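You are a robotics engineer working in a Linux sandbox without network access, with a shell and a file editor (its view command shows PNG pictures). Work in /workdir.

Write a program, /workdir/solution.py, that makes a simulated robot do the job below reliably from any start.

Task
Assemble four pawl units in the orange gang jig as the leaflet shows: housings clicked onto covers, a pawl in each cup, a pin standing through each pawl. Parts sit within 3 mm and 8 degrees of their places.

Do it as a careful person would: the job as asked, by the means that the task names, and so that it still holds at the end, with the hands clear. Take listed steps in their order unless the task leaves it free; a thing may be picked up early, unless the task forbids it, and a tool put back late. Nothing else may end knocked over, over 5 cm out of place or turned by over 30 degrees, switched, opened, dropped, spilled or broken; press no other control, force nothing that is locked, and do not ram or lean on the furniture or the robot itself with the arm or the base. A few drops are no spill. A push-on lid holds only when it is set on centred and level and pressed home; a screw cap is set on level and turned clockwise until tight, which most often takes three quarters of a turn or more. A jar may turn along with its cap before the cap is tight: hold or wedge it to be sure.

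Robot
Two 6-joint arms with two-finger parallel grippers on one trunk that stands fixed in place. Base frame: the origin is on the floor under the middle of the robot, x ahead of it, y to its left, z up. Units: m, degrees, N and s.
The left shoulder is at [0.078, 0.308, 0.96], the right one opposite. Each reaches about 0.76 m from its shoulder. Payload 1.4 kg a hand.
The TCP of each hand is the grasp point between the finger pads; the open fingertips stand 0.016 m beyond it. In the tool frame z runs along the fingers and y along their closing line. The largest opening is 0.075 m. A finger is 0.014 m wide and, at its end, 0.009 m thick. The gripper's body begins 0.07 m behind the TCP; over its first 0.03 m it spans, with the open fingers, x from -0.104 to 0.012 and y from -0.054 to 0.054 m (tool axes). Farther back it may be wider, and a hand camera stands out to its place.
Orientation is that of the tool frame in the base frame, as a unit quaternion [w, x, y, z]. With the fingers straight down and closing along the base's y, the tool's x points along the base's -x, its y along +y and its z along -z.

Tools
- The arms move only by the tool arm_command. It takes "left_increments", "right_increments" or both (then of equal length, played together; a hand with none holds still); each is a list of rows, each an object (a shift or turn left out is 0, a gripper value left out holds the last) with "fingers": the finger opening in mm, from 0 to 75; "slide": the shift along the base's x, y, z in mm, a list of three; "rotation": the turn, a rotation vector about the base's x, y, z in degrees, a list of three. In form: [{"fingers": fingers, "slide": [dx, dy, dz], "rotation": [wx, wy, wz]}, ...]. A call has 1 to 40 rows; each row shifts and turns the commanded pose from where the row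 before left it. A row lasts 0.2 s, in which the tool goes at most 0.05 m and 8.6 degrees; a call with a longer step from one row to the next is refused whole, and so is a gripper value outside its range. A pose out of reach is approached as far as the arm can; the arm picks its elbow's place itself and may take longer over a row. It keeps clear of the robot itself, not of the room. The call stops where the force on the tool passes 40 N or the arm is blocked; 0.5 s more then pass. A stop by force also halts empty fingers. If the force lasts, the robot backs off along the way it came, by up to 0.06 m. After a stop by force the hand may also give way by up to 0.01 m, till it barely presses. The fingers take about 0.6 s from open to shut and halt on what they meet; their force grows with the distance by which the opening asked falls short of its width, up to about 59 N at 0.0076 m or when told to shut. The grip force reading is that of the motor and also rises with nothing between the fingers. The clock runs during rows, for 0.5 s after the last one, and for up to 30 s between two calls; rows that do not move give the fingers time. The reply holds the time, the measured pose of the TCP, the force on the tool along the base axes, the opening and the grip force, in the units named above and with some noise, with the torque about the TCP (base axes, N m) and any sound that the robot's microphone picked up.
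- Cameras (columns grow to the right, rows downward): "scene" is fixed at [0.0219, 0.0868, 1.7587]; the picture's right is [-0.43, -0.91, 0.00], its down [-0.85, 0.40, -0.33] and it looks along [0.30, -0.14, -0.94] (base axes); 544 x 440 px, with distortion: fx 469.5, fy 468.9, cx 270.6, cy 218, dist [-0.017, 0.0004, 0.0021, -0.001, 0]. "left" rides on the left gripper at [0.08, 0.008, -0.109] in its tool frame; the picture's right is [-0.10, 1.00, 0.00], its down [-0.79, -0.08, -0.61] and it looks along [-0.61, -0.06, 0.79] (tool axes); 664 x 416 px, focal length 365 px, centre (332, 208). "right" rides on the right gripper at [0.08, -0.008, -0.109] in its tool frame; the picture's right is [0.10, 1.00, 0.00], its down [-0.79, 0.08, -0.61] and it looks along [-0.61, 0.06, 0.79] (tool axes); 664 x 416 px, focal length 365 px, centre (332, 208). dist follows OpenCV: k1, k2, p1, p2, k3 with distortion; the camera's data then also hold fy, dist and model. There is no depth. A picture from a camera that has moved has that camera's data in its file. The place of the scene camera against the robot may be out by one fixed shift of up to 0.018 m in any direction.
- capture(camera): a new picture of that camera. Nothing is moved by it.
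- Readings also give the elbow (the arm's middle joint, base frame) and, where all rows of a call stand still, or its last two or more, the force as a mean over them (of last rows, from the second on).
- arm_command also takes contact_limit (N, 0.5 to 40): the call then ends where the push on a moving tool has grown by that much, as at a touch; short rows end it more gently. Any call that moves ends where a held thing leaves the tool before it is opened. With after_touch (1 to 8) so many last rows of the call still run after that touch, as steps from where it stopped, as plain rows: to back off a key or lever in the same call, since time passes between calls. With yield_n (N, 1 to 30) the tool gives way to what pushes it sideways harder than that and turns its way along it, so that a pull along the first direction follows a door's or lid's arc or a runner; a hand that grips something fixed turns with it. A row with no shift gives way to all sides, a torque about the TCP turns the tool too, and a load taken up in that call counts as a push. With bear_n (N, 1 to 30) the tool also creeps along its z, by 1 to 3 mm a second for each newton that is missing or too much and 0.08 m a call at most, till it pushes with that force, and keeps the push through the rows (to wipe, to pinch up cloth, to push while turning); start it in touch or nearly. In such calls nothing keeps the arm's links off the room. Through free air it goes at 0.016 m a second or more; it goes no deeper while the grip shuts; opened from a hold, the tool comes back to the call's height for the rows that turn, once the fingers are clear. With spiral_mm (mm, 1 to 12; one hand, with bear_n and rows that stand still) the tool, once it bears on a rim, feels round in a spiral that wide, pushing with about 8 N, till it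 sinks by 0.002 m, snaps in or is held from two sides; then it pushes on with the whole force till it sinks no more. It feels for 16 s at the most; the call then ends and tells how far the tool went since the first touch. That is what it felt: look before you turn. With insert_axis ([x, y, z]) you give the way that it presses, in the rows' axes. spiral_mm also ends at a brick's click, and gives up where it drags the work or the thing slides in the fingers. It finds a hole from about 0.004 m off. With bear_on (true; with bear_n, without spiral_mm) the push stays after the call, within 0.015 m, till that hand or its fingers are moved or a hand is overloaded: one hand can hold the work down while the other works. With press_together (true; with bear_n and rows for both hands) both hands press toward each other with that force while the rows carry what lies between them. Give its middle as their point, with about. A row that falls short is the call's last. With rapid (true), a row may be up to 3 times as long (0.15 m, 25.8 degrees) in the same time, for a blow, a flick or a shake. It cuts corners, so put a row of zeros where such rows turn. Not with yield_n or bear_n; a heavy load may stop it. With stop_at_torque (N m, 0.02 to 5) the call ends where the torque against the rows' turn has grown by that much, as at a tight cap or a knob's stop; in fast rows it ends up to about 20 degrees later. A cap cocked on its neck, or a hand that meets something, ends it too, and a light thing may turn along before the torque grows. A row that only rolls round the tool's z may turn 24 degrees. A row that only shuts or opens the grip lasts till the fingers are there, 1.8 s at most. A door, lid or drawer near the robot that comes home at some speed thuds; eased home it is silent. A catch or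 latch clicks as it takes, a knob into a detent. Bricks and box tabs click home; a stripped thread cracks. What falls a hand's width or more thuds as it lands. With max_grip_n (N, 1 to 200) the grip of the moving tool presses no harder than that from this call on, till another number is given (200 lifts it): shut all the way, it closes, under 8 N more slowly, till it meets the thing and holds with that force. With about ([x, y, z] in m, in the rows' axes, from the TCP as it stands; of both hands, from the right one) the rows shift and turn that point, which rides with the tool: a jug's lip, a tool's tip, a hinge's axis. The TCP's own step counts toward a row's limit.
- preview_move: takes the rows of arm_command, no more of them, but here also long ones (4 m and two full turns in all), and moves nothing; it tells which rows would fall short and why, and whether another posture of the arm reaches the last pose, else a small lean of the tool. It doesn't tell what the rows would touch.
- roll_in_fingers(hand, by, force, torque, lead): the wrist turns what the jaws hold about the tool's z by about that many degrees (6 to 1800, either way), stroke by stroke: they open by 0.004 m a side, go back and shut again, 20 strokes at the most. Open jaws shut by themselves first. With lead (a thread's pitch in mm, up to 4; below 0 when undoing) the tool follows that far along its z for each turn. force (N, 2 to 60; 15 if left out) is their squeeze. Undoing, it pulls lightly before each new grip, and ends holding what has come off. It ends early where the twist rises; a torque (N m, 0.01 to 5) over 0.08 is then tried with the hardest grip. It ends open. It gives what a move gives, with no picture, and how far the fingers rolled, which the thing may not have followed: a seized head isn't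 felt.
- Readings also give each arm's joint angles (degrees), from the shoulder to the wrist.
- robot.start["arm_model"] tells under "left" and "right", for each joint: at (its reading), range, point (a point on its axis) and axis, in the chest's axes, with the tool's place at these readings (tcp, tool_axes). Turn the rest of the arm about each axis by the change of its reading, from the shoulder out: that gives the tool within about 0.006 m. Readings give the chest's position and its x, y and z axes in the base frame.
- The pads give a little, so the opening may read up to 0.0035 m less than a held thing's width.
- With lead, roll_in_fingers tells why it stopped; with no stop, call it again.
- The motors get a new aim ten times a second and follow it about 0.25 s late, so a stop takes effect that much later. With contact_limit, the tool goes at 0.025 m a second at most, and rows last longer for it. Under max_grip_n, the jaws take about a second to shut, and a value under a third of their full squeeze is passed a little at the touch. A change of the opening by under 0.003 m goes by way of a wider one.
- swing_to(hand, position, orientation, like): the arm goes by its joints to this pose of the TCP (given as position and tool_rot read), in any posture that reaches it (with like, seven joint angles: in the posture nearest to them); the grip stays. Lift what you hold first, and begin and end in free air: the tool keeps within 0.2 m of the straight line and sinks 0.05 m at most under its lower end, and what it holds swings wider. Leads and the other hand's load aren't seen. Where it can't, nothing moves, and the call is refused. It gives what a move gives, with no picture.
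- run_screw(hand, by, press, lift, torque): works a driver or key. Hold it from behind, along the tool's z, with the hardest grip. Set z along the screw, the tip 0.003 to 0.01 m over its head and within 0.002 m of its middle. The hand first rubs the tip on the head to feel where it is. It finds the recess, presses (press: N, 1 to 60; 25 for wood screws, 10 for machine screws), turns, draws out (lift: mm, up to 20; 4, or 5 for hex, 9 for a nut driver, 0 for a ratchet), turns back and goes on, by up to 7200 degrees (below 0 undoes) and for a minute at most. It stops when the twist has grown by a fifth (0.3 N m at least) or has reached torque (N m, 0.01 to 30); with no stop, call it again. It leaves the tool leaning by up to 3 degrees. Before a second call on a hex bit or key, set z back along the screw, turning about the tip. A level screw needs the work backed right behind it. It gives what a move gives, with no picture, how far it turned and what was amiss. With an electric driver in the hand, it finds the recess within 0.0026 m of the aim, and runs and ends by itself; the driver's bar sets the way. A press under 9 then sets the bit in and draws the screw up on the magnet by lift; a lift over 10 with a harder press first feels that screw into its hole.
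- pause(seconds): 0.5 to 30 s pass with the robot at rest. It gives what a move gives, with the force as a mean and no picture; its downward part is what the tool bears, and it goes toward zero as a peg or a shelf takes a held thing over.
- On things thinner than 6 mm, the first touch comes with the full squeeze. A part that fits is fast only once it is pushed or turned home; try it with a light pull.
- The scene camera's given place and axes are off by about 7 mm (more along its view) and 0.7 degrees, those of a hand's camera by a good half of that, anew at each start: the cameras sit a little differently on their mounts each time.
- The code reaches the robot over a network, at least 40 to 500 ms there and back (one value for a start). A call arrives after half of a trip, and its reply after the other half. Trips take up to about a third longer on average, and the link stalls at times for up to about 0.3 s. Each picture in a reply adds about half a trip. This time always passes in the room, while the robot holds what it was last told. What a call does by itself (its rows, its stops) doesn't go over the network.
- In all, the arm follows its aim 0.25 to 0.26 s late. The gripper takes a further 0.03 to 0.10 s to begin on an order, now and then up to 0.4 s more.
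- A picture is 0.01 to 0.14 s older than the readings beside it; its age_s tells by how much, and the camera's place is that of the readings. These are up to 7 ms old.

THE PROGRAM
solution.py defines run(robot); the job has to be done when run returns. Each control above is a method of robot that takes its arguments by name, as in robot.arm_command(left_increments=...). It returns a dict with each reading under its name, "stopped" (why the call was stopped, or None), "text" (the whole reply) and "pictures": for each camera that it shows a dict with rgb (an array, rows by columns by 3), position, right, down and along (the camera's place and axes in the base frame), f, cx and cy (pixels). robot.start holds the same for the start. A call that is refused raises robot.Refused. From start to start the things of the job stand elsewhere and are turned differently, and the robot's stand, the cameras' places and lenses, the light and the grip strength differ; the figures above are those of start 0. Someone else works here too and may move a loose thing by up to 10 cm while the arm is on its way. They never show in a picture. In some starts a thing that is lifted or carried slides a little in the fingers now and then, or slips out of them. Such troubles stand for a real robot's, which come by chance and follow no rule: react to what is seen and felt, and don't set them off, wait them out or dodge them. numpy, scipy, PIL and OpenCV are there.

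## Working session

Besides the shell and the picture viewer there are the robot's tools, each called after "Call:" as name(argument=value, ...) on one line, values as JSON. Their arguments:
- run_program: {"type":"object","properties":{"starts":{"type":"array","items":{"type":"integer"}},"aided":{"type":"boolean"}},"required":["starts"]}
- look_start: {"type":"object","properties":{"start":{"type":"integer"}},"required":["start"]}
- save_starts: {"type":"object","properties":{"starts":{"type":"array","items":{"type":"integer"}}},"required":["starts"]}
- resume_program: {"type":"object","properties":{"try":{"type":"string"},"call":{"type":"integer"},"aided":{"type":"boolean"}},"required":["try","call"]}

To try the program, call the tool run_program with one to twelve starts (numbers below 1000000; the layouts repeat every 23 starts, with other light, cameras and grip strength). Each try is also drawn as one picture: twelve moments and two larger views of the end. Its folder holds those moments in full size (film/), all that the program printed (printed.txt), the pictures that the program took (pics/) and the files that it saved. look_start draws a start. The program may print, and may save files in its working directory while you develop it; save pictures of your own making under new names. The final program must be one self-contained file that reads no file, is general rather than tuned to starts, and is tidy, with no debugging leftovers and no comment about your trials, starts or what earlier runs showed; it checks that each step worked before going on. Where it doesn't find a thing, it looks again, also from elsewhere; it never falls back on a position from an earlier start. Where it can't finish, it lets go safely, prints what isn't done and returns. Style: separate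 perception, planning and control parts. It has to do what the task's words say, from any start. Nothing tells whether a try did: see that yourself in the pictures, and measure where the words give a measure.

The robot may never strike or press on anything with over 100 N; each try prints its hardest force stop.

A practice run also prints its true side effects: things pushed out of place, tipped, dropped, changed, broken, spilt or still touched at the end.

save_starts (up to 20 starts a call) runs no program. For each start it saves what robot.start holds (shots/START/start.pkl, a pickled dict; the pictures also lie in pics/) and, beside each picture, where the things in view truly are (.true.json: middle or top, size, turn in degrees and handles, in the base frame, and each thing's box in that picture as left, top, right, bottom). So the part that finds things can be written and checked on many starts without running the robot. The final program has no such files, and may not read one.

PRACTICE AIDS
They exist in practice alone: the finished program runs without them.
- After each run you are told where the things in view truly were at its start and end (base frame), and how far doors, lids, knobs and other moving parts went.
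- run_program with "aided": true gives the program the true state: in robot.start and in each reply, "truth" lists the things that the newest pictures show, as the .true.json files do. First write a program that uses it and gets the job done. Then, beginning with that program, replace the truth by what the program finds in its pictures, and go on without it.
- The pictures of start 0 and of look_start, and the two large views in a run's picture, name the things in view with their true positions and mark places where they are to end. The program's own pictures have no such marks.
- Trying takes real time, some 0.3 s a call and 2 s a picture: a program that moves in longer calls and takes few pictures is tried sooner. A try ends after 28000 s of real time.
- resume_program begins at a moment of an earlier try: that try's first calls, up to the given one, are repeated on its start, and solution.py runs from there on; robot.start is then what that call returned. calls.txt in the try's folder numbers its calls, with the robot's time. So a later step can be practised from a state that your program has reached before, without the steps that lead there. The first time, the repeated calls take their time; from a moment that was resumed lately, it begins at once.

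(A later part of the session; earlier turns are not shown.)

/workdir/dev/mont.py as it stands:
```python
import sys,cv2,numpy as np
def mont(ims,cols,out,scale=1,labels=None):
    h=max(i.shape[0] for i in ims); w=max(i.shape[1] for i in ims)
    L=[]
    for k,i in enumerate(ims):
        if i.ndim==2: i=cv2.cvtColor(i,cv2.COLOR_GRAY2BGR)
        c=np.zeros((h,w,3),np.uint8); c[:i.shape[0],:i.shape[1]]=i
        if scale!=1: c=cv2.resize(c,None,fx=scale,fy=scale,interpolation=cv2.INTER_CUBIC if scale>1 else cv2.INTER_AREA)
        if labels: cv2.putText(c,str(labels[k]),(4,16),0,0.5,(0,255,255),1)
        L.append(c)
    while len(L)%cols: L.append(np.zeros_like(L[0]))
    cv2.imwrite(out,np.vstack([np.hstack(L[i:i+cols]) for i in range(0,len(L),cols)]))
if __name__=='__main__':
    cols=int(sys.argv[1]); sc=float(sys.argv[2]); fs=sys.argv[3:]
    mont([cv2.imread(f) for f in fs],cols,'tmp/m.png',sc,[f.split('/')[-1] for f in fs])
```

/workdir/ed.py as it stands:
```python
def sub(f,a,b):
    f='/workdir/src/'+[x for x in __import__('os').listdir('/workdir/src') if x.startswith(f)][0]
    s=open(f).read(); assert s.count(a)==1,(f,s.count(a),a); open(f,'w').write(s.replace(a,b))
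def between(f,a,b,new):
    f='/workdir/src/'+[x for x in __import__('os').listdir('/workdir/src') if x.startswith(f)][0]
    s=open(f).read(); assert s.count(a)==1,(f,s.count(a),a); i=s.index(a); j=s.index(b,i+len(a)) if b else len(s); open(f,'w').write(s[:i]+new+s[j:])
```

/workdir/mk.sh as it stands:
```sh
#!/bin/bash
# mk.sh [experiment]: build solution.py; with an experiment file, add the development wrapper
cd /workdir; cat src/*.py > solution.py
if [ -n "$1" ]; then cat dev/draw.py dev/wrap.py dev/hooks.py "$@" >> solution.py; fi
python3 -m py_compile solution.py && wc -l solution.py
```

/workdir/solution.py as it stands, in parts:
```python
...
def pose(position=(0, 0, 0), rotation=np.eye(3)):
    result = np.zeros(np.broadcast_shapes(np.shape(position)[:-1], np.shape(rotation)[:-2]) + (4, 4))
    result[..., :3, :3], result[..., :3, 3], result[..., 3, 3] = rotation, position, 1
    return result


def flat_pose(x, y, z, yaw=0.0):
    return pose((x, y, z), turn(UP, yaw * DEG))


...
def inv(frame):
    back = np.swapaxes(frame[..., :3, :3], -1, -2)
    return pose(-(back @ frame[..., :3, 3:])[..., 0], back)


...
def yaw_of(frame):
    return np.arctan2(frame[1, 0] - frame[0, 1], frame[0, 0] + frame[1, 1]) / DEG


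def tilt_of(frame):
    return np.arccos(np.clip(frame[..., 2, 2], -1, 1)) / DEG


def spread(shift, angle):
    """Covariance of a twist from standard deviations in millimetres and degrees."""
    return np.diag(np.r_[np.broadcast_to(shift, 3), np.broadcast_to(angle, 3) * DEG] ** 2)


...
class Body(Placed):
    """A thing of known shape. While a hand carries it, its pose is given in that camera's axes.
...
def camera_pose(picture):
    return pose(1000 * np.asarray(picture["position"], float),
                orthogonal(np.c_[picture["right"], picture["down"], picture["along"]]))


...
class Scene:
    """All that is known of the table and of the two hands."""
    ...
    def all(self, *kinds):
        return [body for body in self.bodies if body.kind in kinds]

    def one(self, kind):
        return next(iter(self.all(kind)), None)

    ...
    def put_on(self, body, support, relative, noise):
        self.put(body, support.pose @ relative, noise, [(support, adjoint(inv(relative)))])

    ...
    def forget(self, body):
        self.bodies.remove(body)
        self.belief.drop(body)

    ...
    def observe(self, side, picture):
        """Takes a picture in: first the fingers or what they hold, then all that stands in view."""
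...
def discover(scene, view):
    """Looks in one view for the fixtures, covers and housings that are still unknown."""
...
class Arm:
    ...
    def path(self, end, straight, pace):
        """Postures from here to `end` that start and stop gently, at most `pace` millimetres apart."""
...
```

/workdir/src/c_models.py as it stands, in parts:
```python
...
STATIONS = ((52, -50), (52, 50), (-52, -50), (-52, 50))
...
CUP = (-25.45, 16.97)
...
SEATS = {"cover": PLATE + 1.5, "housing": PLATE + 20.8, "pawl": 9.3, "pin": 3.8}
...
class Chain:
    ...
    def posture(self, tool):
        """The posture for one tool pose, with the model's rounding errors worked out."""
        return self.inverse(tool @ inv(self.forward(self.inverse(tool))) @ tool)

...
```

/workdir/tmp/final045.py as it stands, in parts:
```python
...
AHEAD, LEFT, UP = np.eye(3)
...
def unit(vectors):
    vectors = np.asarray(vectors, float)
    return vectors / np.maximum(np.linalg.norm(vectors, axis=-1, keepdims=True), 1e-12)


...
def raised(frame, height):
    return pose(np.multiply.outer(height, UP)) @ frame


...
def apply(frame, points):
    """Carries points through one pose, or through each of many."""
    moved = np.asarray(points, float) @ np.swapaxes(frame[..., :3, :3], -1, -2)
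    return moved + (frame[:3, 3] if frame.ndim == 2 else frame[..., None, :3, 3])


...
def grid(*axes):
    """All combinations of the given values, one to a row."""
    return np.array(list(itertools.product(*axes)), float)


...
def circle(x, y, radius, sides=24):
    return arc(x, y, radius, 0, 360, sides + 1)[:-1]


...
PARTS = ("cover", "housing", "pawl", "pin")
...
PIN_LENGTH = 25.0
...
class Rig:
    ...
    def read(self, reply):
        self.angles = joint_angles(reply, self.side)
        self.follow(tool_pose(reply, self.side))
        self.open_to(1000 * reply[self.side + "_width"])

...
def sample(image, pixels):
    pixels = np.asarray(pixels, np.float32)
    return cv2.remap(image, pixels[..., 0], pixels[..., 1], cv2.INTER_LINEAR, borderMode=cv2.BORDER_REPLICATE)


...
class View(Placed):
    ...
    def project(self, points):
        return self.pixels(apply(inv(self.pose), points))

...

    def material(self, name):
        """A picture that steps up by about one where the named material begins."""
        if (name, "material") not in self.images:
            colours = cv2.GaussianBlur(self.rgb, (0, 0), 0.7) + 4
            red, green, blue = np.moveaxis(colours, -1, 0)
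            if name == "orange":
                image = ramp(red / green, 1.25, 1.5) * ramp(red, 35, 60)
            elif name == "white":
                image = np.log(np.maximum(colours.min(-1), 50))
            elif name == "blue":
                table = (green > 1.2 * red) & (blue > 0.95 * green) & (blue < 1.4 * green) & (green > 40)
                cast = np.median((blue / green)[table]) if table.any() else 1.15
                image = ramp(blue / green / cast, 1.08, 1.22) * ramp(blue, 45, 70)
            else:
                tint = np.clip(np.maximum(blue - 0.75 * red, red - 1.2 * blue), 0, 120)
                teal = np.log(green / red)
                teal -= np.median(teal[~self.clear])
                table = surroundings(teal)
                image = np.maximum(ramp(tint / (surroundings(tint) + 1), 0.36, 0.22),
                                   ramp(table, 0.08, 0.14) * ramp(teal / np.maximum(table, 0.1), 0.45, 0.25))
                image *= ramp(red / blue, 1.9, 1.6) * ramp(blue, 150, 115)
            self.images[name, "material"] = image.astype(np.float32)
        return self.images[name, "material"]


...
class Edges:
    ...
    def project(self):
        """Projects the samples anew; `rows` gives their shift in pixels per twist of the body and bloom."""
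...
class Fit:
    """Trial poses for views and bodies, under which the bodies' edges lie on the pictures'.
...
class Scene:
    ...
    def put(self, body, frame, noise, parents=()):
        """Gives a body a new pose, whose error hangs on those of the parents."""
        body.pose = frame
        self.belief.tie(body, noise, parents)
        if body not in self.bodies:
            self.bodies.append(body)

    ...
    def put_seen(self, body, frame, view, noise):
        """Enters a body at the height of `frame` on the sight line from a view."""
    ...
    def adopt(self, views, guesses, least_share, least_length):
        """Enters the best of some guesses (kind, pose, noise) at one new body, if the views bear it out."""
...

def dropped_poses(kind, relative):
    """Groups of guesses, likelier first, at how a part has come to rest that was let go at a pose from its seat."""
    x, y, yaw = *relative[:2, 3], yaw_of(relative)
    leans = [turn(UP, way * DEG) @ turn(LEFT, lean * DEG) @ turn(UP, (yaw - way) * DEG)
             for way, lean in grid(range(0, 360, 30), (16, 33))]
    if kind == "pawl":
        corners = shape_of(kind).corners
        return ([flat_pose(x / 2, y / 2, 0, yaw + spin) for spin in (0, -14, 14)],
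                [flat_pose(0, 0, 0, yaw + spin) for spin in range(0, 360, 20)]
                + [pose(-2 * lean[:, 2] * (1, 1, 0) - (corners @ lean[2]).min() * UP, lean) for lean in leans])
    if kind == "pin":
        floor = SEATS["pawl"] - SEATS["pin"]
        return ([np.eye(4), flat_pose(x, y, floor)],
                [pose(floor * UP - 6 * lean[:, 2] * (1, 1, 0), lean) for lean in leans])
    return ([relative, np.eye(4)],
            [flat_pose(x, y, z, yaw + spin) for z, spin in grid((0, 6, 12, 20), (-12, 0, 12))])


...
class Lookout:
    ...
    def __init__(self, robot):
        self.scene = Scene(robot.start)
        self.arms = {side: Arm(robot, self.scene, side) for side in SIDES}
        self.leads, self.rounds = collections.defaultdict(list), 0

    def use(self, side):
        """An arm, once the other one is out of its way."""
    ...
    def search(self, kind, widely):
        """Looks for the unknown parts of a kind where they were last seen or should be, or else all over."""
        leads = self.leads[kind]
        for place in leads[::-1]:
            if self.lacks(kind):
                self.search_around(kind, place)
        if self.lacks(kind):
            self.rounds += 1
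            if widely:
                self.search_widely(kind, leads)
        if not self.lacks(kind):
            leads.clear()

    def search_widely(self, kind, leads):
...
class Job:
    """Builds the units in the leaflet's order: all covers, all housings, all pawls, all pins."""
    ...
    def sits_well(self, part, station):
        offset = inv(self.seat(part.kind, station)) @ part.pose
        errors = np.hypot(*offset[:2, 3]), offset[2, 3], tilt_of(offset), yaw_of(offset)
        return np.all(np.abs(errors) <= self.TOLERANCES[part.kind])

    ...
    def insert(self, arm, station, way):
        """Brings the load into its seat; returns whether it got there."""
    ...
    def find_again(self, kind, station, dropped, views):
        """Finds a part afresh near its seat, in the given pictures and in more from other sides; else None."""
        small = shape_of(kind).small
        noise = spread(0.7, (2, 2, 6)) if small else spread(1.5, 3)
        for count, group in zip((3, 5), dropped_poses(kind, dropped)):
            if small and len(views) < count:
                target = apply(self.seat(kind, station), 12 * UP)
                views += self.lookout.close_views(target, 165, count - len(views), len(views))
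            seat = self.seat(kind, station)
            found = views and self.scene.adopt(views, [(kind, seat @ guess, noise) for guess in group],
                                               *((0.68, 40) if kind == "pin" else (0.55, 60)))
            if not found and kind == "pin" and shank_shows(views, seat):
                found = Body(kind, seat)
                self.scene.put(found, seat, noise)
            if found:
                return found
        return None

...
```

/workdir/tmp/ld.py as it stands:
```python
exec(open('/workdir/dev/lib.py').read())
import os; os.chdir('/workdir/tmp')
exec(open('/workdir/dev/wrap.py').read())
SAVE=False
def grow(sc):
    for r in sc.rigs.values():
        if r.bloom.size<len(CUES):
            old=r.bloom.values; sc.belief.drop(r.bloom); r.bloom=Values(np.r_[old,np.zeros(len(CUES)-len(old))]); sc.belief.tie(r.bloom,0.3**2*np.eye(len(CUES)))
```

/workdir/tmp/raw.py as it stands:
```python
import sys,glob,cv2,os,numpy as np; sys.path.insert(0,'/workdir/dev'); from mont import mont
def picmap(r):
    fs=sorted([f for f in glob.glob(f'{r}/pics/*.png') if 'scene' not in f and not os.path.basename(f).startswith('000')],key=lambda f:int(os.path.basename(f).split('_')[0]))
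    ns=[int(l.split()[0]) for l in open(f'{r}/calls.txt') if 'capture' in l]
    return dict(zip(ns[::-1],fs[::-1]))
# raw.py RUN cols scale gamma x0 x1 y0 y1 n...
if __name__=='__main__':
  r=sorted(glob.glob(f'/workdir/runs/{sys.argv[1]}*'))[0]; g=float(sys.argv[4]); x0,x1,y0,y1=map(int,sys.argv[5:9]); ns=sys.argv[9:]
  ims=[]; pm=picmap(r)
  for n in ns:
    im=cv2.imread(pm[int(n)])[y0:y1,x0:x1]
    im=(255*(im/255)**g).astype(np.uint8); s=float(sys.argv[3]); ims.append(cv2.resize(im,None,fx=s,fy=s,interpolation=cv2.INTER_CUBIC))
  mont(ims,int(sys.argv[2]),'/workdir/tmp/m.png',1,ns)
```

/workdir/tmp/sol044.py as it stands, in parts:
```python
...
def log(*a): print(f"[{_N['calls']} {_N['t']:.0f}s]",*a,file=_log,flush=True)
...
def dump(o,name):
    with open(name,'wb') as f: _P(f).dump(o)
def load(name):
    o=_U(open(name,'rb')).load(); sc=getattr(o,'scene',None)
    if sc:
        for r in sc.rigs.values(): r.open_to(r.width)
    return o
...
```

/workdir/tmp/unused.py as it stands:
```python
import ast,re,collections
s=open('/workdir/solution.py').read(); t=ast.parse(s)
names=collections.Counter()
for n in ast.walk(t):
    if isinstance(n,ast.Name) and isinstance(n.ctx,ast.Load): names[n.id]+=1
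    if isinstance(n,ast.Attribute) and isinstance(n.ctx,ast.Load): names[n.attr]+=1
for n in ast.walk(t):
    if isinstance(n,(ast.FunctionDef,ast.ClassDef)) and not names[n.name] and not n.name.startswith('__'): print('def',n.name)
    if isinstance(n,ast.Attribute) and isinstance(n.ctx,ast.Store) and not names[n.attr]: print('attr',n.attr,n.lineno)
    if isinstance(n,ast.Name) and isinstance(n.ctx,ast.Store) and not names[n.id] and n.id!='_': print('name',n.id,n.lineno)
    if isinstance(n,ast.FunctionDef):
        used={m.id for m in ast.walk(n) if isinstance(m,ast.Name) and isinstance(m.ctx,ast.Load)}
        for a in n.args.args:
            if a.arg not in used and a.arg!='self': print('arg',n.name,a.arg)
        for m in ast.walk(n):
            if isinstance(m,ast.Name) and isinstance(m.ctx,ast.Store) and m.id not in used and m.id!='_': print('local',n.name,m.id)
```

View /workdir/tmp/m.png

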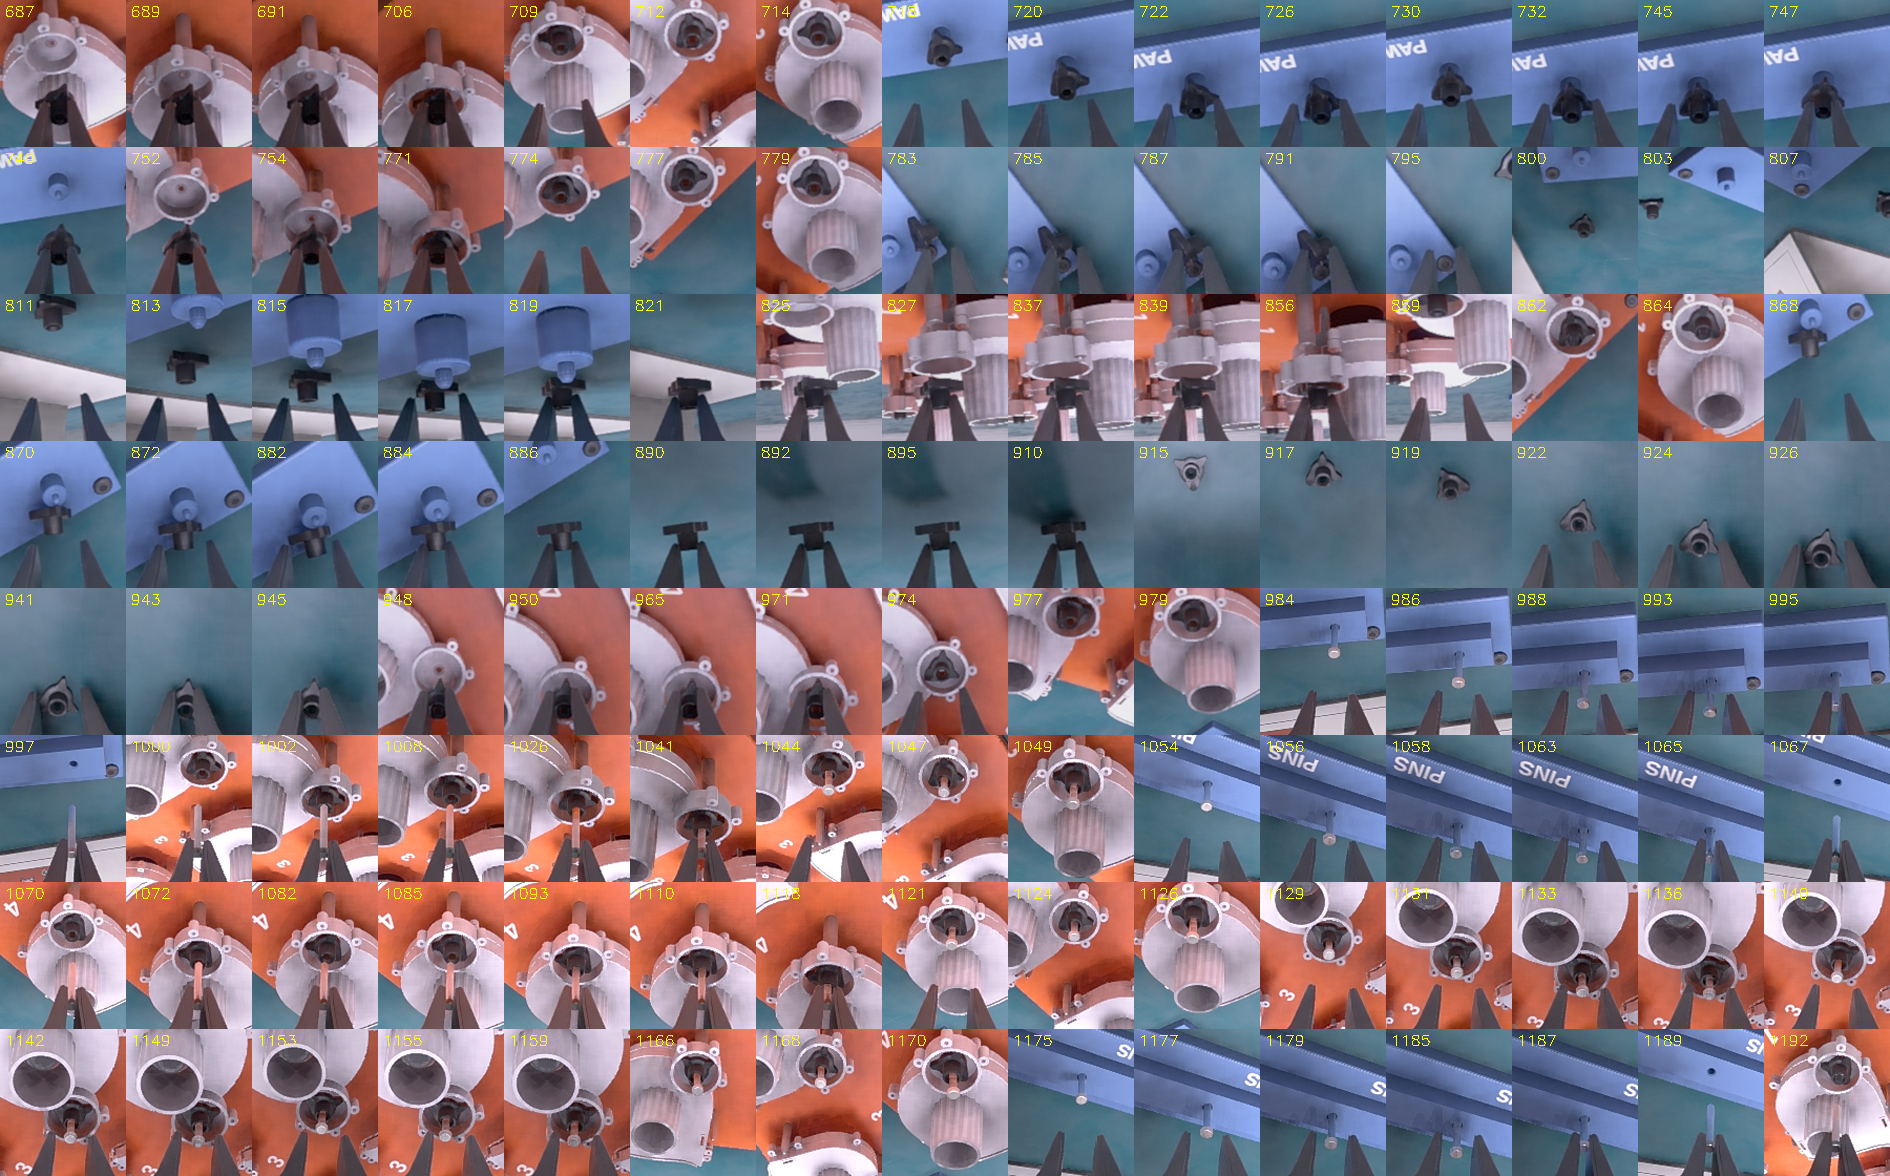

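Call:
save_starts(starts=[135])

```text
shots/135: start.pkl, pics/000_scene.true.json, pics/000_right.true.json, pics/000_left.true.json
```

```bash
cd /workdir; grep -n "def pin_shape" -A12 src/c_models.py; grep -n "^SEATS\|^STATIONS\|^CUP\|^PIN_\|^PAWL_" src/*.py; cat > tmp/r135.py <<'EOF'
import sys,json,pickle,time,numpy as np,cv2
sys.path[:0]=['/workdir/tmp','/workdir','/workdir/dev']
from raw import picmap
from solution import *
np.set_printoptions(precision=2,suppress=True)
r='/workdir/runs/045_start135'; pm=picmap(r)
start=pickle.load(open('shots/135/start.pkl','rb'))
def feed(scene,n):
    f=pm[n]; side='left' if 'left' in f else 'right'; d=json.load(open(f.replace('.png','.json'))); d['rgb']=cv2.imread(f)[...,::-1].copy()
    rig=scene.rigs[side]; rig.angles=rig.chain.posture(camera_pose(d)@inv(rig.mount))
    return scene.observe(side,d)
if __name__=='__main__':
    scene=Scene(start); t=time.time()
    for n in sorted(pm)[:14]: discover(scene,feed(scene,n))
    for b in scene.all('cover','housing'): scene.forget(b)
    jig=scene.one('jig'); H=[]
    for s in STATIONS:
        H.append(Body('housing',None)); scene.put_on(H[-1],jig,flat_pose(*s,SEATS['housing']),spread(0.7,(0.5,0.5,2))); H[-1].loose=False
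    for n in (712,714,777,779,862,864,977,979,1047,1049): feed(scene,n)
    for h,s in zip(H,STATIONS):
        o=inv(jig.pose@flat_pose(*s,SEATS['housing']))@h.pose; print(o[:3,3],tilt_of(o),yaw_of(o))
        p=Body('pawl',None); scene.put_on(p,h,flat_pose(*CUP,SEATS['pawl']),spread(0.5,(2,2,4))); p.loose=False
    pickle.dump((scene,H),open('tmp/s135.pkl','wb')); print(time.time()-t)
EOF
sleep 3; python3 tmp/r135.py
```

```text
141:def pin_shape():
142-    shank = circle(0, 0, 1.48, 12)
143-    return Shape([Solid(circle(0, 0, 0.6, 12), 0, 2.5, shank, side="pale"),
144-                  Solid(shank, 2.5, PIN_LENGTH - 2, side="pale"),
145-                  Solid(circle(0, 0, 2.46, 16), PIN_LENGTH - 2, PIN_LENGTH, side="pale")], 0.25, 0.8, "pale")
146-
147-
148-SHAPES = {"hand": hand_shape, "jig": jig_shape, "strip": strip_shape, "rack": rack_shape,
149-          "leaflet": leaflet_shape, "cover": cover_shape, "housing": housing_shape,
150-          "pawl": pawl_shape, "pin": pin_shape}
151-
152-
153-@functools.cache
src/c_models.py:5:STATIONS = ((52, -50), (52, 50), (-52, -50), (-52, 50))
src/c_models.py:9:CUP = (-25.45, 16.97)
src/c_models.py:16:PAWL_FLANK = np.array([(8.9, 1.5), (7.5, 2.4), (4.2, 4.2), (1.6, 5.7), (-1.8, 5.9), (-4.3, 7.55),
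src/c_models.py:18:PAWL_CORNERS = ((9.57, 0, 0), (-5.73, 7.5, 0), (-5.73, -7.5, 0))
src/c_models.py:19:PAWL_PLATE, PAWL_HEIGHT = 3.16, 9.52
src/c_models.py:20:PIN_LENGTH = 25.0
src/c_models.py:24:SEATS = {"cover": PLATE + 1.5, "housing": PLATE + 20.8, "pawl": 9.3, "pin": 3.8}
[-0.25 -0.22  0.03] 0.05342289575333476 -0.1783343270314272
[ 0.46 -0.05 -0.  ] 0.0037731174719955285 -0.30980387664425973
[-0.37  0.06  0.2 ] 0.1329912115604035 0.5900000538678302
[0.26 0.46 0.1 ] 0.03897392343960859 -0.11256798814969145
35.12394905090332
```

```bash
cd /workdir; cat > tmp/r135b.py <<'EOF'
import sys; sys.path.insert(0,'/workdir/tmp')
from r135 import *
from mont import mont
scene,H=pickle.load(open('tmp/s135.pkl','rb')); ims=[]; lab=[]
for grp in ([1121,1124,1126],[1166,1168,1170],[1308,1311,1314],[1316,1318,1320],[1322,1324,1326],[1329,1331,1333],[1382,1384,1386]):
    views=[feed(scene,n) for n in grp]; v=views[-1]
    k=np.argmin([np.linalg.norm(v.project(apply(h.pose,np.array([*CUP,16.])))-(332,102)) for h in H])
    seat=H[k].pose@flat_pose(*CUP,SEATS['pin']); noise=spread(0.7,(2,2,6)); floor=SEATS['pawl']-SEATS['pin']
    pawl=min(scene.all('pawl'),key=lambda p:np.linalg.norm(p.pose[:3,3]-seat[:3,3]))
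    for hide in (0,1):
      if hide: keep=pawl.pose; scene.forget(pawl)
      for z in (0,floor):
        b=Body('pin',seat@flat_pose(0,0,z)); scene.put_seen(b,b.pose,v,noise); f=Fit(scene,views,[b]); o=inv(seat)@f.poses[b]; scene.forget(b)
        print(grp,k,'nopawl' if hide else 'pawl  ',z,o[:3,3],round(tilt_of(o),1),round(f.shares[b],2),round(f.lengths[b]),round(f.shares[b]*f.lengths[b]**.25,2))
      if hide: scene.put(pawl,keep,spread(0.5,2))
    for n,w in zip(grp,views):
        c=w.project(apply(seat,16*UP)); s=5
        im=cv2.resize(cv2.getRectSubPix(w.rgb,(56,56),tuple(map(float,c)))[...,::-1].astype(np.uint8),None,fx=s,fy=s,interpolation=cv2.INTER_CUBIC).copy()
        for z,col in ((25,(0,255,0)),(25+floor,(255,0,0))):
            for p in w.project(apply(seat,np.c_[circle(0,0,2.46,16),np.full(16,z)])): cv2.circle(im,tuple(int(q) for q in (p-c+28)*s),1,col,-1)
        ims.append(im); lab.append(f'{n} st{k}')
mont(ims,6,'/workdir/tmp/m.png',1,lab)
EOF
python3 tmp/r135b.py
```

```text
[1121, 1124, 1126] 0 pawl   0 [-0.03 -0.21  0.28] 0.4 0.94 45 2.43
[1121, 1124, 1126] 0 pawl   5.500000000000001 [ 0.08 -0.23  5.5 ] 0.2 0.74 53 1.99
[1121, 1124, 1126] 0 nopawl 0 [0. 0. 0.] 0.0 0.0 0 0.0
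[1121, 1124, 1126] 0 nopawl 5.500000000000001 [0.  0.  5.5] 0.0 0.1 21 0.21
[1166, 1168, 1170] 0 pawl   0 [ 0.22  0.21 -0.19] 0.8 0.97 50 2.58
[1166, 1168, 1170] 0 pawl   5.500000000000001 [0.21 0.35 5.46] 0.6 0.76 53 2.05
[1166, 1168, 1170] 0 nopawl 0 [0. 0. 0.] 0.0 0.0 0 0.0
[1166, 1168, 1170] 0 nopawl 5.500000000000001 [-0.03 -0.29  5.32] 1.0 0.28 20 0.6
[1308, 1311, 1314] 0 pawl   0 [0.25 0.17 0.09] 1.4 0.78 51 2.09
[1308, 1311, 1314] 0 pawl   5.500000000000001 [0.25 0.43 5.44] 0.6 0.83 49 2.2
[1308, 1311, 1314] 0 nopawl 0 [0. 0. 0.] 0.0 0.0 0 0.0
[1308, 1311, 1314] 0 nopawl 5.500000000000001 [0.  0.  5.5] 0.0 0.0 0 0.0
[1316, 1318, 1320] 1 pawl   0 [ 0.26  0.19 -0.68] 0.3 0.85 61 2.37
[1316, 1318, 1320] 1 pawl   5.500000000000001 [0.22 0.36 5.5 ] 1.0 0.48 83 1.45
[1316, 1318, 1320] 1 nopawl 0 [ 0.03 -0.12 -0.09] 0.4 0.93 14 1.79
[1316, 1318, 1320] 1 nopawl 5.500000000000001 [ 0.11 -0.01  5.54] 0.3 0.1 35 0.25
[1322, 1324, 1326] 2 pawl   0 [-0.23  0.    0.4 ] 0.2 0.91 52 2.45
[1322, 1324, 1326] 2 pawl   5.500000000000001 [-0.2  -0.1   5.39] 0.7 0.67 64 1.89
[1322, 1324, 1326] 2 nopawl 0 [0. 0. 0.] 0.0 0.0 0 0.0
[1322, 1324, 1326] 2 nopawl 5.500000000000001 [0.15 0.   5.55] 0.5 0.16 19 0.33
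[1329, 1331, 1333] 3 pawl   0 [-0.3  -0.42 -0.25] 1.4 0.91 69 2.61
[1329, 1331, 1333] 3 pawl   5.500000000000001 [-0.34 -0.53  5.33] 1.4 0.62 70 1.79
[1329, 1331, 1333] 3 nopawl 0 [0. 0. 0.] 0.0 0.0 0 0.0
[1329, 1331, 1333] 3 nopawl 5.500000000000001 [-0.19 -0.13  5.36] 0.7 0.07 19 0.15
[1382, 1384, 1386] 0 pawl   0 [-0.11 -0.23 -0.28] 0.4 0.9 53 2.44
[1382, 1384, 1386] 0 pawl   5.500000000000001 [-0.17 -0.16  5.44] 0.2 0.79 58 2.19
[1382, 1384, 1386] 0 nopawl 0 [0. 0. 0.] 0.0 0.0 0 0.0
[1382, 1384, 1386] 0 nopawl 5.500000000000001 [ 0.05 -0.23  5.4 ] 0.4 0.36 21 0.77
```

View /workdir/tmp/m.png

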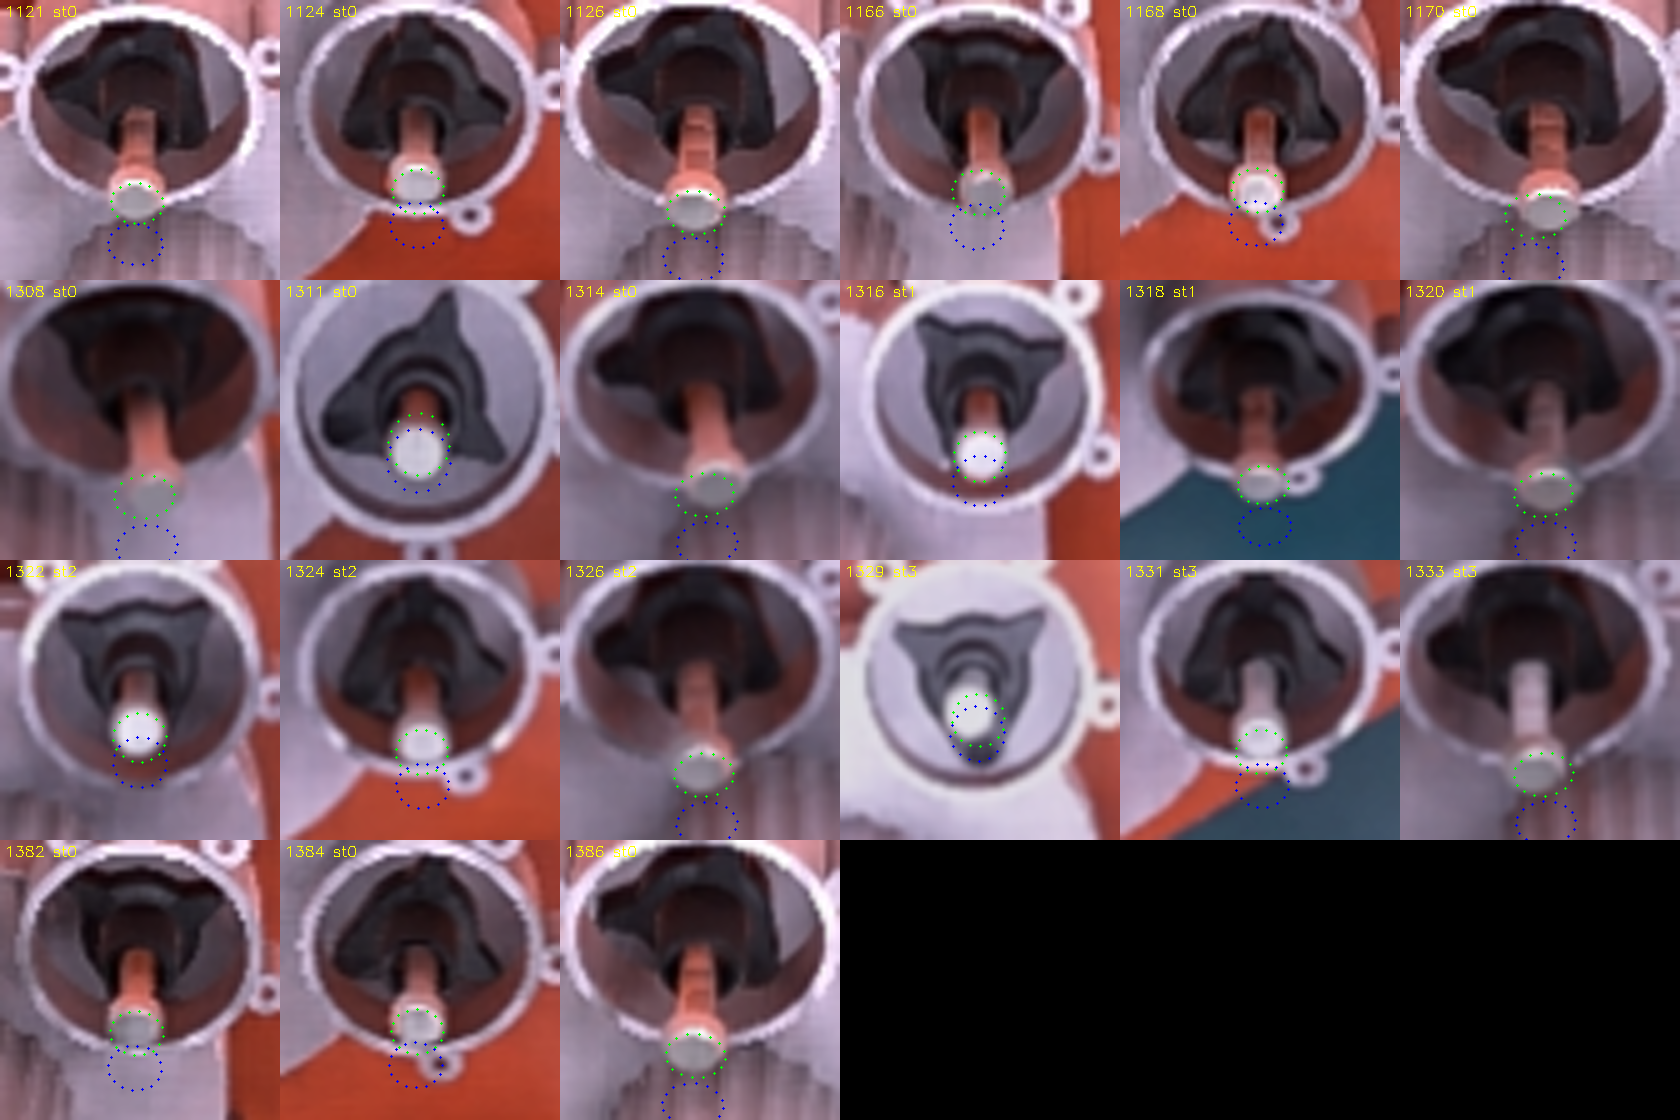

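```bash
cd /workdir; grep -n "def load" -A14 dev/*.py | head -40; cat tmp/t117.py | head -20; for r in runs/04[1234]_*; do echo $r $(ls $r | grep ^ck | sed 's/ck//;s/.pkl//' | sort -n | tail -3); done
```

```text
dev/wrap.py:56:def load(name):
dev/wrap.py-57-    o=_U(open(name,'rb')).load(); sc=getattr(o,'scene',None)
dev/wrap.py-58-    if sc:
dev/wrap.py-59-        for r in sc.rigs.values(): r.open_to(r.width)
dev/wrap.py-60-    return o
dev/wrap.py-61-def show(sc):
dev/wrap.py-62-    for b in sc.bodies: log(' ',b.kind,b.middle.round(1),'z0',round(b.pose[2,3],2),'yaw',round(np.degrees(np.arctan2(b.pose[1,0],b.pose[0,0])),1),'tilt',round(float(tilt_of(b.pose)),1),b.carrier or '')
dev/wrap.py-63-_cmd=Arm.command; _raw=open('raw.pkl','wb')
dev/wrap.py-64-def _command(s,rows,**o):
dev/wrap.py-65-    aim=s.aim; r=_cmd(s,rows,**o)
dev/wrap.py-66-    pickle.dump(dict(n=_N['calls'],t=r['time'],side=s.side,aim=aim,rows=len(rows),fing=[x['fingers'] for x in rows if 'fingers' in x],read=tool_pose(r,s.side),F=r[s.side+'_wrist_force'],T=r[s.side+'_wrist_torque'],qa=r[s.side+'_joint angles'],q=s.rig.joints,qc=s.rig.chain.posture(aim),held=s.rig.held and s.rig.held.kind,terms=s.lag.terms.copy(),tag=_N.get('tag')),_raw); _raw.flush()
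dev/wrap.py-67-    return r
dev/wrap.py-68-Arm.command=_command
exec(open('/workdir/tmp/rp.py').read())
src=open('/workdir/tmp/sol044.py').read(); a=src.index('def tip_offset'); b=src.index('def worth_tracking')
exec(src[a:b].replace('def tip_offset','def tip_old'))
for run in sys.argv[1:]:
    R=Rec(run); L=R.lines
    picks=[n for n,l in L if l.startswith('PICKED pin')]
    for p in picks:
        end=min([n for n,l in L if n>p and l.startswith('DOWN')]+[10**6])
        J=load(f'{R.r}/ck{min([c for c in R.cks if c>p]+[R.cks[-1]])}.pkl')
        tips=[(n,l) for n,l in L if p<=n<end and l.startswith('tip')][:7]
        views=[]; out=[]; foot0=None
        for n,l in tips:
            side,pic=R.pic(n); rig=J.scene.rigs[side]; rig.open_to(R.w.get(p-1,3.5))
            g=[np.array(x.split(),float) for x in re.findall(r'\[([^\]]*)\]',l)]
            if foot0 is None: foot0=g[2]-g[1]
            foot=foot0
            head=np.array([0.5 if foot[0]<5 else 1.0,0,foot[2]-np.sqrt(max(25**2-(foot[0]-0.7)**2,1))])
            z=unit(head-foot); y=unit(np.cross(z,AHEAD)); pin=Body('pin',rig.hand.pose@pose(foot,np.c_[np.cross(y,z),y,z]),side)
            views=[View(pic,rig)]+views[:4]
            o,m=tip_old(views,pin); o2,m2=tip_offset(views,pin)
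runs/041_start102 943 969 996
runs/041_start103 1163 1228 1323
runs/041_start115 1167 1251 1338
runs/041_start117 770 851 880
runs/041_start119 936 1030 1057
runs/041_start133 874 961 985
runs/042_start103 79 172 178
runs/042_start115 307 322 328
runs/042_start117 179 205 211
runs/042_start119 320 341 347
runs/043_start105 860 930 959
runs/043_start106 732 811 838
runs/043_start107 770 862 888
runs/043_start108 708 779 803
runs/043_start109 968 1059 1084
runs/043_start111 1008 1153 1180
runs/044_start113 722 807 837
runs/044_start114 955 964 994
runs/044_start116 1429 1451 1476
runs/044_start120 915 1012 1038
runs/044_start121 802 893 922
runs/044_start122 829 892 919
runs/044_start125 651 721 814
runs/044_start126 759 831 859
```

```bash
cd /workdir; cat tmp/rp.py | head -12; cat > tmp/hd.py <<'EOF'
exec(open('/workdir/tmp/rp.py').read())
import glob
def head_contrast(views, frame):
    contrasts = []
    for view in views:
        rim = view.project(apply(frame, np.c_[circle(0, 0, 2.46, 16), np.full(16, PIN_LENGTH - 0.3)]))
        outward = unit(rim - rim.mean(0))
        pixels = rim + grid(*[np.arange(-2.5, 2.6, 0.5)] * 2)[:, None]
        colours = np.log(cv2.GaussianBlur(view.rgb, (0, 0), 0.6) + 25)
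        steps = np.linalg.norm(sample(colours, pixels + 1.2 * outward) - sample(colours, pixels - 1.2 * outward), axis=-1)
        contrasts.append(np.log(steps + 0.04).mean(1).max())
    return np.mean(contrasts)
def head2(views, frame):
    contrasts = []
    for view in views:
        rim = view.project(apply(frame, np.c_[circle(0, 0, 2.46, 16), np.full(16, PIN_LENGTH - 0.3)]))
        outward = unit(rim - rim.mean(0))
        pixels = rim + grid(*[np.arange(-2.5, 2.6, 0.5)] * 2)[:, None]
        colours = np.log(cv2.GaussianBlur(view.rgb, (0, 0), 0.6) + 25)
        profile = [sample(colours, pixels + k * outward) for k in (-3, -1, 1)]
        inside, across = np.linalg.norm(np.diff(profile, axis=0), axis=-1)
        contrasts.append(((across - inside) / (across + inside + 0.06)).mean(1).max())
    return np.mean(contrasts)
out=[]
for r in sorted(glob.glob('/workdir/runs/04[134]_*')):
    c=max(int(os.path.basename(f)[2:-4]) for f in glob.glob(r+'/ck*.pkl'))
    try: J=load(f'{r}/ck{c}.pkl')
    except Exception as e: print(r,e); continue
    if not all('pin' in u for u in J.units): continue
    V=J.scene.views[-12:]
    for k in range(4):
        seat=J.units[k]['housing'].pose@flat_pose(*CUP,SEATS['pin'])
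        vs=[v for v in V if np.linalg.norm(v.project(apply(seat,12*UP))-(332,102))<22]
        if len(vs)<3: continue
        row=[[f(vs,raised(seat,z)) for z in (-5.5,0,5.5)] for f in (head_contrast,head2)]
        print(r[-12:],k,len(vs),np.round(row[0],2),np.round(row[1],2)); out.append(row)
o=np.array(out); d=o[:,:,1:2]-o[:,:,::2]; print(len(o),'min',d.min(0).round(2),'median',np.median(d,0).round(2))
EOF
python3 tmp/hd.py
```

```text
exec(open('/workdir/tmp/ld.py').read())
import re
sys.path.insert(0,'/workdir/tmp')
from raw import picmap
class Rec:
    """replays the perception of a recorded run from a checkpoint"""
    def __init__(s,run):
        s.r=sorted(glob.glob(f'/workdir/runs/{run}*'))[0]; s.pm=picmap(s.r); s.raw={}
        f=open(s.r+'/raw.pkl','rb')
        try:
            while 1: d=pickle.load(f); s.raw[d['n']]=d
        except EOFError: pass
041_start102 0 3 [-0.63 -0.52 -1.84] [0.32 0.55 0.22]
041_start102 1 3 [-0.65 -0.74 -1.59] [0.19 0.44 0.23]
041_start102 2 3 [-0.77 -0.51 -1.38] [0.35 0.6  0.31]
041_start102 3 3 [-0.54 -0.37 -0.93] [0.42 0.58 0.33]
041_start117 0 3 [-0.54 -0.55 -1.17] [0.33 0.52 0.28]
041_start117 1 3 [-0.63 -0.57 -1.47] [0.3  0.48 0.2 ]
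041_start117 2 3 [-0.49 -0.56 -1.31] [0.31 0.47 0.23]
041_start117 3 3 [-0.49 -0.53 -0.78] [0.34 0.53 0.3 ]
041_start119 0 3 [-0.56 -0.26 -1.29] [0.43 0.6  0.25]
041_start119 1 3 [-0.56 -0.45 -1.02] [0.37 0.46 0.28]
041_start119 2 3 [-0.55 -0.21 -1.07] [0.39 0.59 0.3 ]
041_start119 3 3 [-0.73 -0.72 -1.2 ] [0.24 0.39 0.21]
041_start133 0 3 [-0.54 -0.3  -0.84] [0.4  0.64 0.27]
041_start133 1 3 [-0.67 -0.57 -0.67] [0.45 0.5  0.39]
041_start133 2 3 [-0.6  -0.29 -0.77] [0.33 0.56 0.31]
041_start133 3 3 [-0.54 -0.8  -1.09] [0.44 0.4  0.25]
043_start105 0 3 [-0.45 -0.25 -0.91] [0.44 0.57 0.29]
043_start105 1 3 [-0.47 -0.31 -1.25] [0.32 0.49 0.26]
043_start105 2 3 [-0.23 -0.26 -1.02] [0.36 0.53 0.32]
043_start105 3 3 [-0.36 -0.2  -0.63] [0.35 0.58 0.38]
043_start106 0 3 [-0.32 -0.54 -1.21] [0.46 0.33 0.23]
043_start106 1 3 [-0.6  -0.52 -1.8 ] [0.26 0.48 0.25]
043_start106 2 3 [-0.45 -0.18 -1.09] [0.42 0.56 0.22]
043_start106 3 3 [-0.39 -0.13 -0.85] [0.4  0.66 0.31]
043_start107 0 3 [-0.7  -0.33 -1.5 ] [0.26 0.51 0.27]
043_start107 1 3 [-0.67 -0.6  -1.6 ] [0.3  0.43 0.34]
043_start107 2 3 [-0.41 -0.11 -1.01] [0.44 0.61 0.31]
043_start107 3 3 [-0.63 -0.57 -1.64] [0.29 0.51 0.31]
043_start108 0 3 [-0.65 -0.62 -1.65] [0.27 0.46 0.2 ]
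043_start108 1 3 [-0.78 -0.98 -1.89] [0.27 0.46 0.18]
043_start108 2 3 [-0.72 -0.58 -1.64] [0.27 0.45 0.22]
043_start108 3 3 [-0.76 -0.58 -1.7 ] [0.15 0.49 0.2 ]
043_start109 0 3 [-0.7  -0.36 -1.14] [0.2  0.56 0.23]
043_start109 1 3 [-0.58 -0.44 -1.26] [0.34 0.56 0.24]
043_start109 2 3 [-0.46 -0.18 -0.89] [0.37 0.62 0.25]
043_start109 3 3 [-0.52 -0.59 -1.1 ] [0.31 0.47 0.22]
043_start111 0 3 [-0.54 -0.55 -1.46] [0.29 0.48 0.27]
043_start111 1 3 [-0.49 -0.52 -1.6 ] [0.36 0.51 0.22]
043_start111 2 3 [-0.52 -0.27 -0.94] [0.36 0.6  0.27]
043_start111 3 3 [-0.53 -0.32 -0.85] [0.43 0.6  0.3 ]
044_start113 0 3 [-0.83 -0.74 -1.61] [0.33 0.44 0.24]
044_start113 1 3 [-0.84 -0.51 -0.82] [0.29 0.47 0.31]
044_start113 2 3 [-0.8  -0.74 -1.09] [0.26 0.4  0.32]
044_start113 3 3 [-0.64 -0.46 -0.94] [0.37 0.62 0.32]
044_start114 0 3 [-0.44 -0.32 -0.88] [0.42 0.53 0.28]
044_start114 1 3 [-0.53 -0.47 -1.25] [0.32 0.51 0.22]
044_start114 2 3 [-0.76 -0.53 -1.06] [0.24 0.3  0.22]
044_start114 3 3 [-0.58 -0.32 -1.07] [0.39 0.48 0.26]
044_start120 0 3 [-0.76 -1.06 -1.89] [0.24 0.36 0.12]
044_start120 1 3 [-0.53 -0.49 -1.56] [0.3  0.49 0.21]
044_start120 2 3 [-0.72 -0.57 -1.19] [0.37 0.48 0.28]
044_start120 3 3 [-0.68 -0.51 -1.12] [0.38 0.58 0.23]
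044_start121 0 3 [-0.76 -0.45 -1.01] [0.37 0.54 0.24]
044_start121 1 3 [-0.68 -0.53 -1.36] [0.31 0.56 0.16]
044_start121 2 3 [-0.74 -0.44 -0.99] [0.33 0.5  0.28]
044_start121 3 3 [-0.65 -0.58 -0.89] [0.35 0.46 0.37]
044_start122 0 3 [-0.72 -0.57 -1.93] [0.25 0.42 0.19]
044_start122 1 3 [-0.58 -0.63 -1.77] [0.25 0.46 0.26]
044_start122 2 3 [-0.61 -0.27 -1.58] [0.28 0.55 0.2 ]
044_start122 3 3 [-0.51 -0.56 -1.55] [0.29 0.36 0.17]
044_start126 0 3 [-0.54 -0.41 -0.74] [0.36 0.57 0.3 ]
044_start126 1 3 [-0.41 -0.49 -1.07] [0.38 0.36 0.24]
044_start126 2 3 [-0.65 -0.32 -1.02] [0.37 0.54 0.25]
044_start126 3 3 [-0.36 -0.37 -1.12] [0.46 0.44 0.29]
64 min [[-0.29  0.1 ]
 [-0.14  0.08]] median [[0.13 0.75]
 [0.18 0.24]]
```

```bash
cd /workdir; cp -r src src_bak12; cat > tmp/e203.py <<'EOF'
from ed import *
sub('f_', '''def dropped_poses(kind, relative):''', '''def head_sharpness(views, frame):
    """How clearly some views show a plain disc with a sharp rim where a pin in this pose has its head."""
    circlet, merits = apply(frame, np.c_[circle(0, 0, 2.46, 16), np.full(16, PIN_LENGTH - 0.3)]), []
    shifts = grid(*[np.arange(-2.5, 2.6, 0.5)] * 2)[:, None]
    for view in views:
        rim, colours = view.project(circlet), view.log_colours()
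        profile = [sample(colours, rim + shifts + k * unit(rim - rim.mean(0))) for k in (-3, -1, 1)]
        inside, across = np.linalg.norm(np.diff(profile, axis=0), axis=-1)
        merits.append(((across - inside) / (across + inside + 0.06)).mean(1).max())
    return sum(merits)


def sift_heights(views, frames):
    """Of several upright poses of a pin, keeps the one whose head shows best; the shank looks alike in all."""
    if max(map(tilt_of, frames)) > 9:
        return frames
    return [max(frames, key=functools.partial(head_sharpness, views))]


def dropped_poses(kind, relative):''')
sub('d_', '''    def material(self, name):''', '''    def log_colours(self):
        """A picture in which a change of colour counts alike in light and in shade."""
        return np.log(cv2.GaussianBlur(self.rgb, (0, 0), 0.6) + 25)

    def material(self, name):''')
sub('e_', '''        colours = np.log(cv2.GaussianBlur(view.rgb, (0, 0), 0.6) + 25)
''', '''        colours = view.log_colours()
''')
sub('k_', '''            found = views and self.scene.adopt(views, [(kind, seat @ guess, noise) for guess in group],
''', '''            frames = sift_heights(views, seat @ group) if kind == "pin" else seat @ group
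            found = views and self.scene.adopt(views, [(kind, frame, noise) for frame in frames],
''')
sub('i_', '''        self.leads, self.rounds = collections.defaultdict(list), 0
''', '''        self.leads, self.rounds = collections.defaultdict(list), 0
        self.vain_searches = collections.Counter()
''')
sub('i_', '''            if widely:
                self.search_widely(kind, leads)
''', '''            if widely and self.vain_searches[kind] < 3:
                known = len(self.scene.all(kind))
                self.search_widely(kind, leads)
                self.vain_searches[kind] += len(self.scene.all(kind)) <= known
''')
EOF
PYTHONPATH=. python3 tmp/e203.py && ./mk.sh && awk 'length>120' src/*.py; python3 tmp/unused.py; diff tmp/final045.py solution.py | grep -c '^[<>]'
cat > tmp/r135c.py <<'EOF'
import sys; sys.path.insert(0,'/workdir/tmp')
from r135 import *
import types
scene,H=pickle.load(open('tmp/s135.pkl','rb'))
job=Job.__new__(Job); job.scene=scene; job.units=[{'housing':h} for h in H]
job.lookout=types.SimpleNamespace(close_views=lambda *a:[])
for grp in ([1121,1124,1126],[1166,1168,1170],[1308,1311,1314],[1316,1318,1320],[1322,1324,1326],[1329,1331,1333],[1382,1384,1386]):
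    views=[feed(scene,n) for n in grp]; v=views[-1]
    k=np.argmin([np.linalg.norm(v.project(apply(h.pose,np.array([*CUP,16.])))-(332,102)) for h in H])
    seat=job.seat('pin',k); pin=job.find_again('pin',k,flat_pose(0.3,-0.2,0),views)
    print(grp,k,[round(head_sharpness(views,raised(seat,z))/3,2) for z in (0,5.5)],(inv(seat)@pin.pose)[:3,3],job.sits_well(pin,k)); scene.forget(pin)
# the other branches: no pictures, leaning guesses, other kinds
print(job.find_again('pin',0,np.eye(4),[]), len(sift_heights(views,seat@dropped_poses('pin',np.eye(4))[1])))
for p in scene.all('pawl'): scene.forget(p)
p=job.find_again('pawl',k,np.eye(4),views); print(job.sits_well(p,k))
scene.forget(H[k]); h=job.find_again('housing',k,np.eye(4),views); print(job.sits_well(h,k))
print([ (seat@g).shape for kind in PARTS for g in dropped_poses(kind,np.eye(4))])
EOF
python3 tmp/r135c.py
```

```text
2933 solution.py
33
[1121, 1124, 1126] 0 [np.float32(0.48), np.float32(0.28)] [-0.03 -0.21  0.28] True
[1166, 1168, 1170] 0 [np.float32(0.57), np.float32(0.26)] [ 0.21  0.19 -0.16] True
[1308, 1311, 1314] 0 [np.float32(0.34), np.float32(0.22)] [0.25 0.22 0.08] True
[1316, 1318, 1320] 1 [np.float32(0.55), np.float32(0.24)] [ 0.24  0.18 -0.66] True
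[1322, 1324, 1326] 2 [np.float32(0.54), np.float32(0.18)] [-0.23 -0.01  0.4 ] True
[1329, 1331, 1333] 3 [np.float32(0.53), np.float32(0.27)] [-0.35 -0.42 -0.22] True
[1382, 1384, 1386] 0 [np.float32(0.51), np.float32(0.2)] [-0.14 -0.18 -0.32] True
None 24
True
True
[(2, 4, 4), (12, 4, 4), (2, 4, 4), (12, 4, 4), (3, 4, 4), (42, 4, 4), (2, 4, 4), (24, 4, 4)]
```

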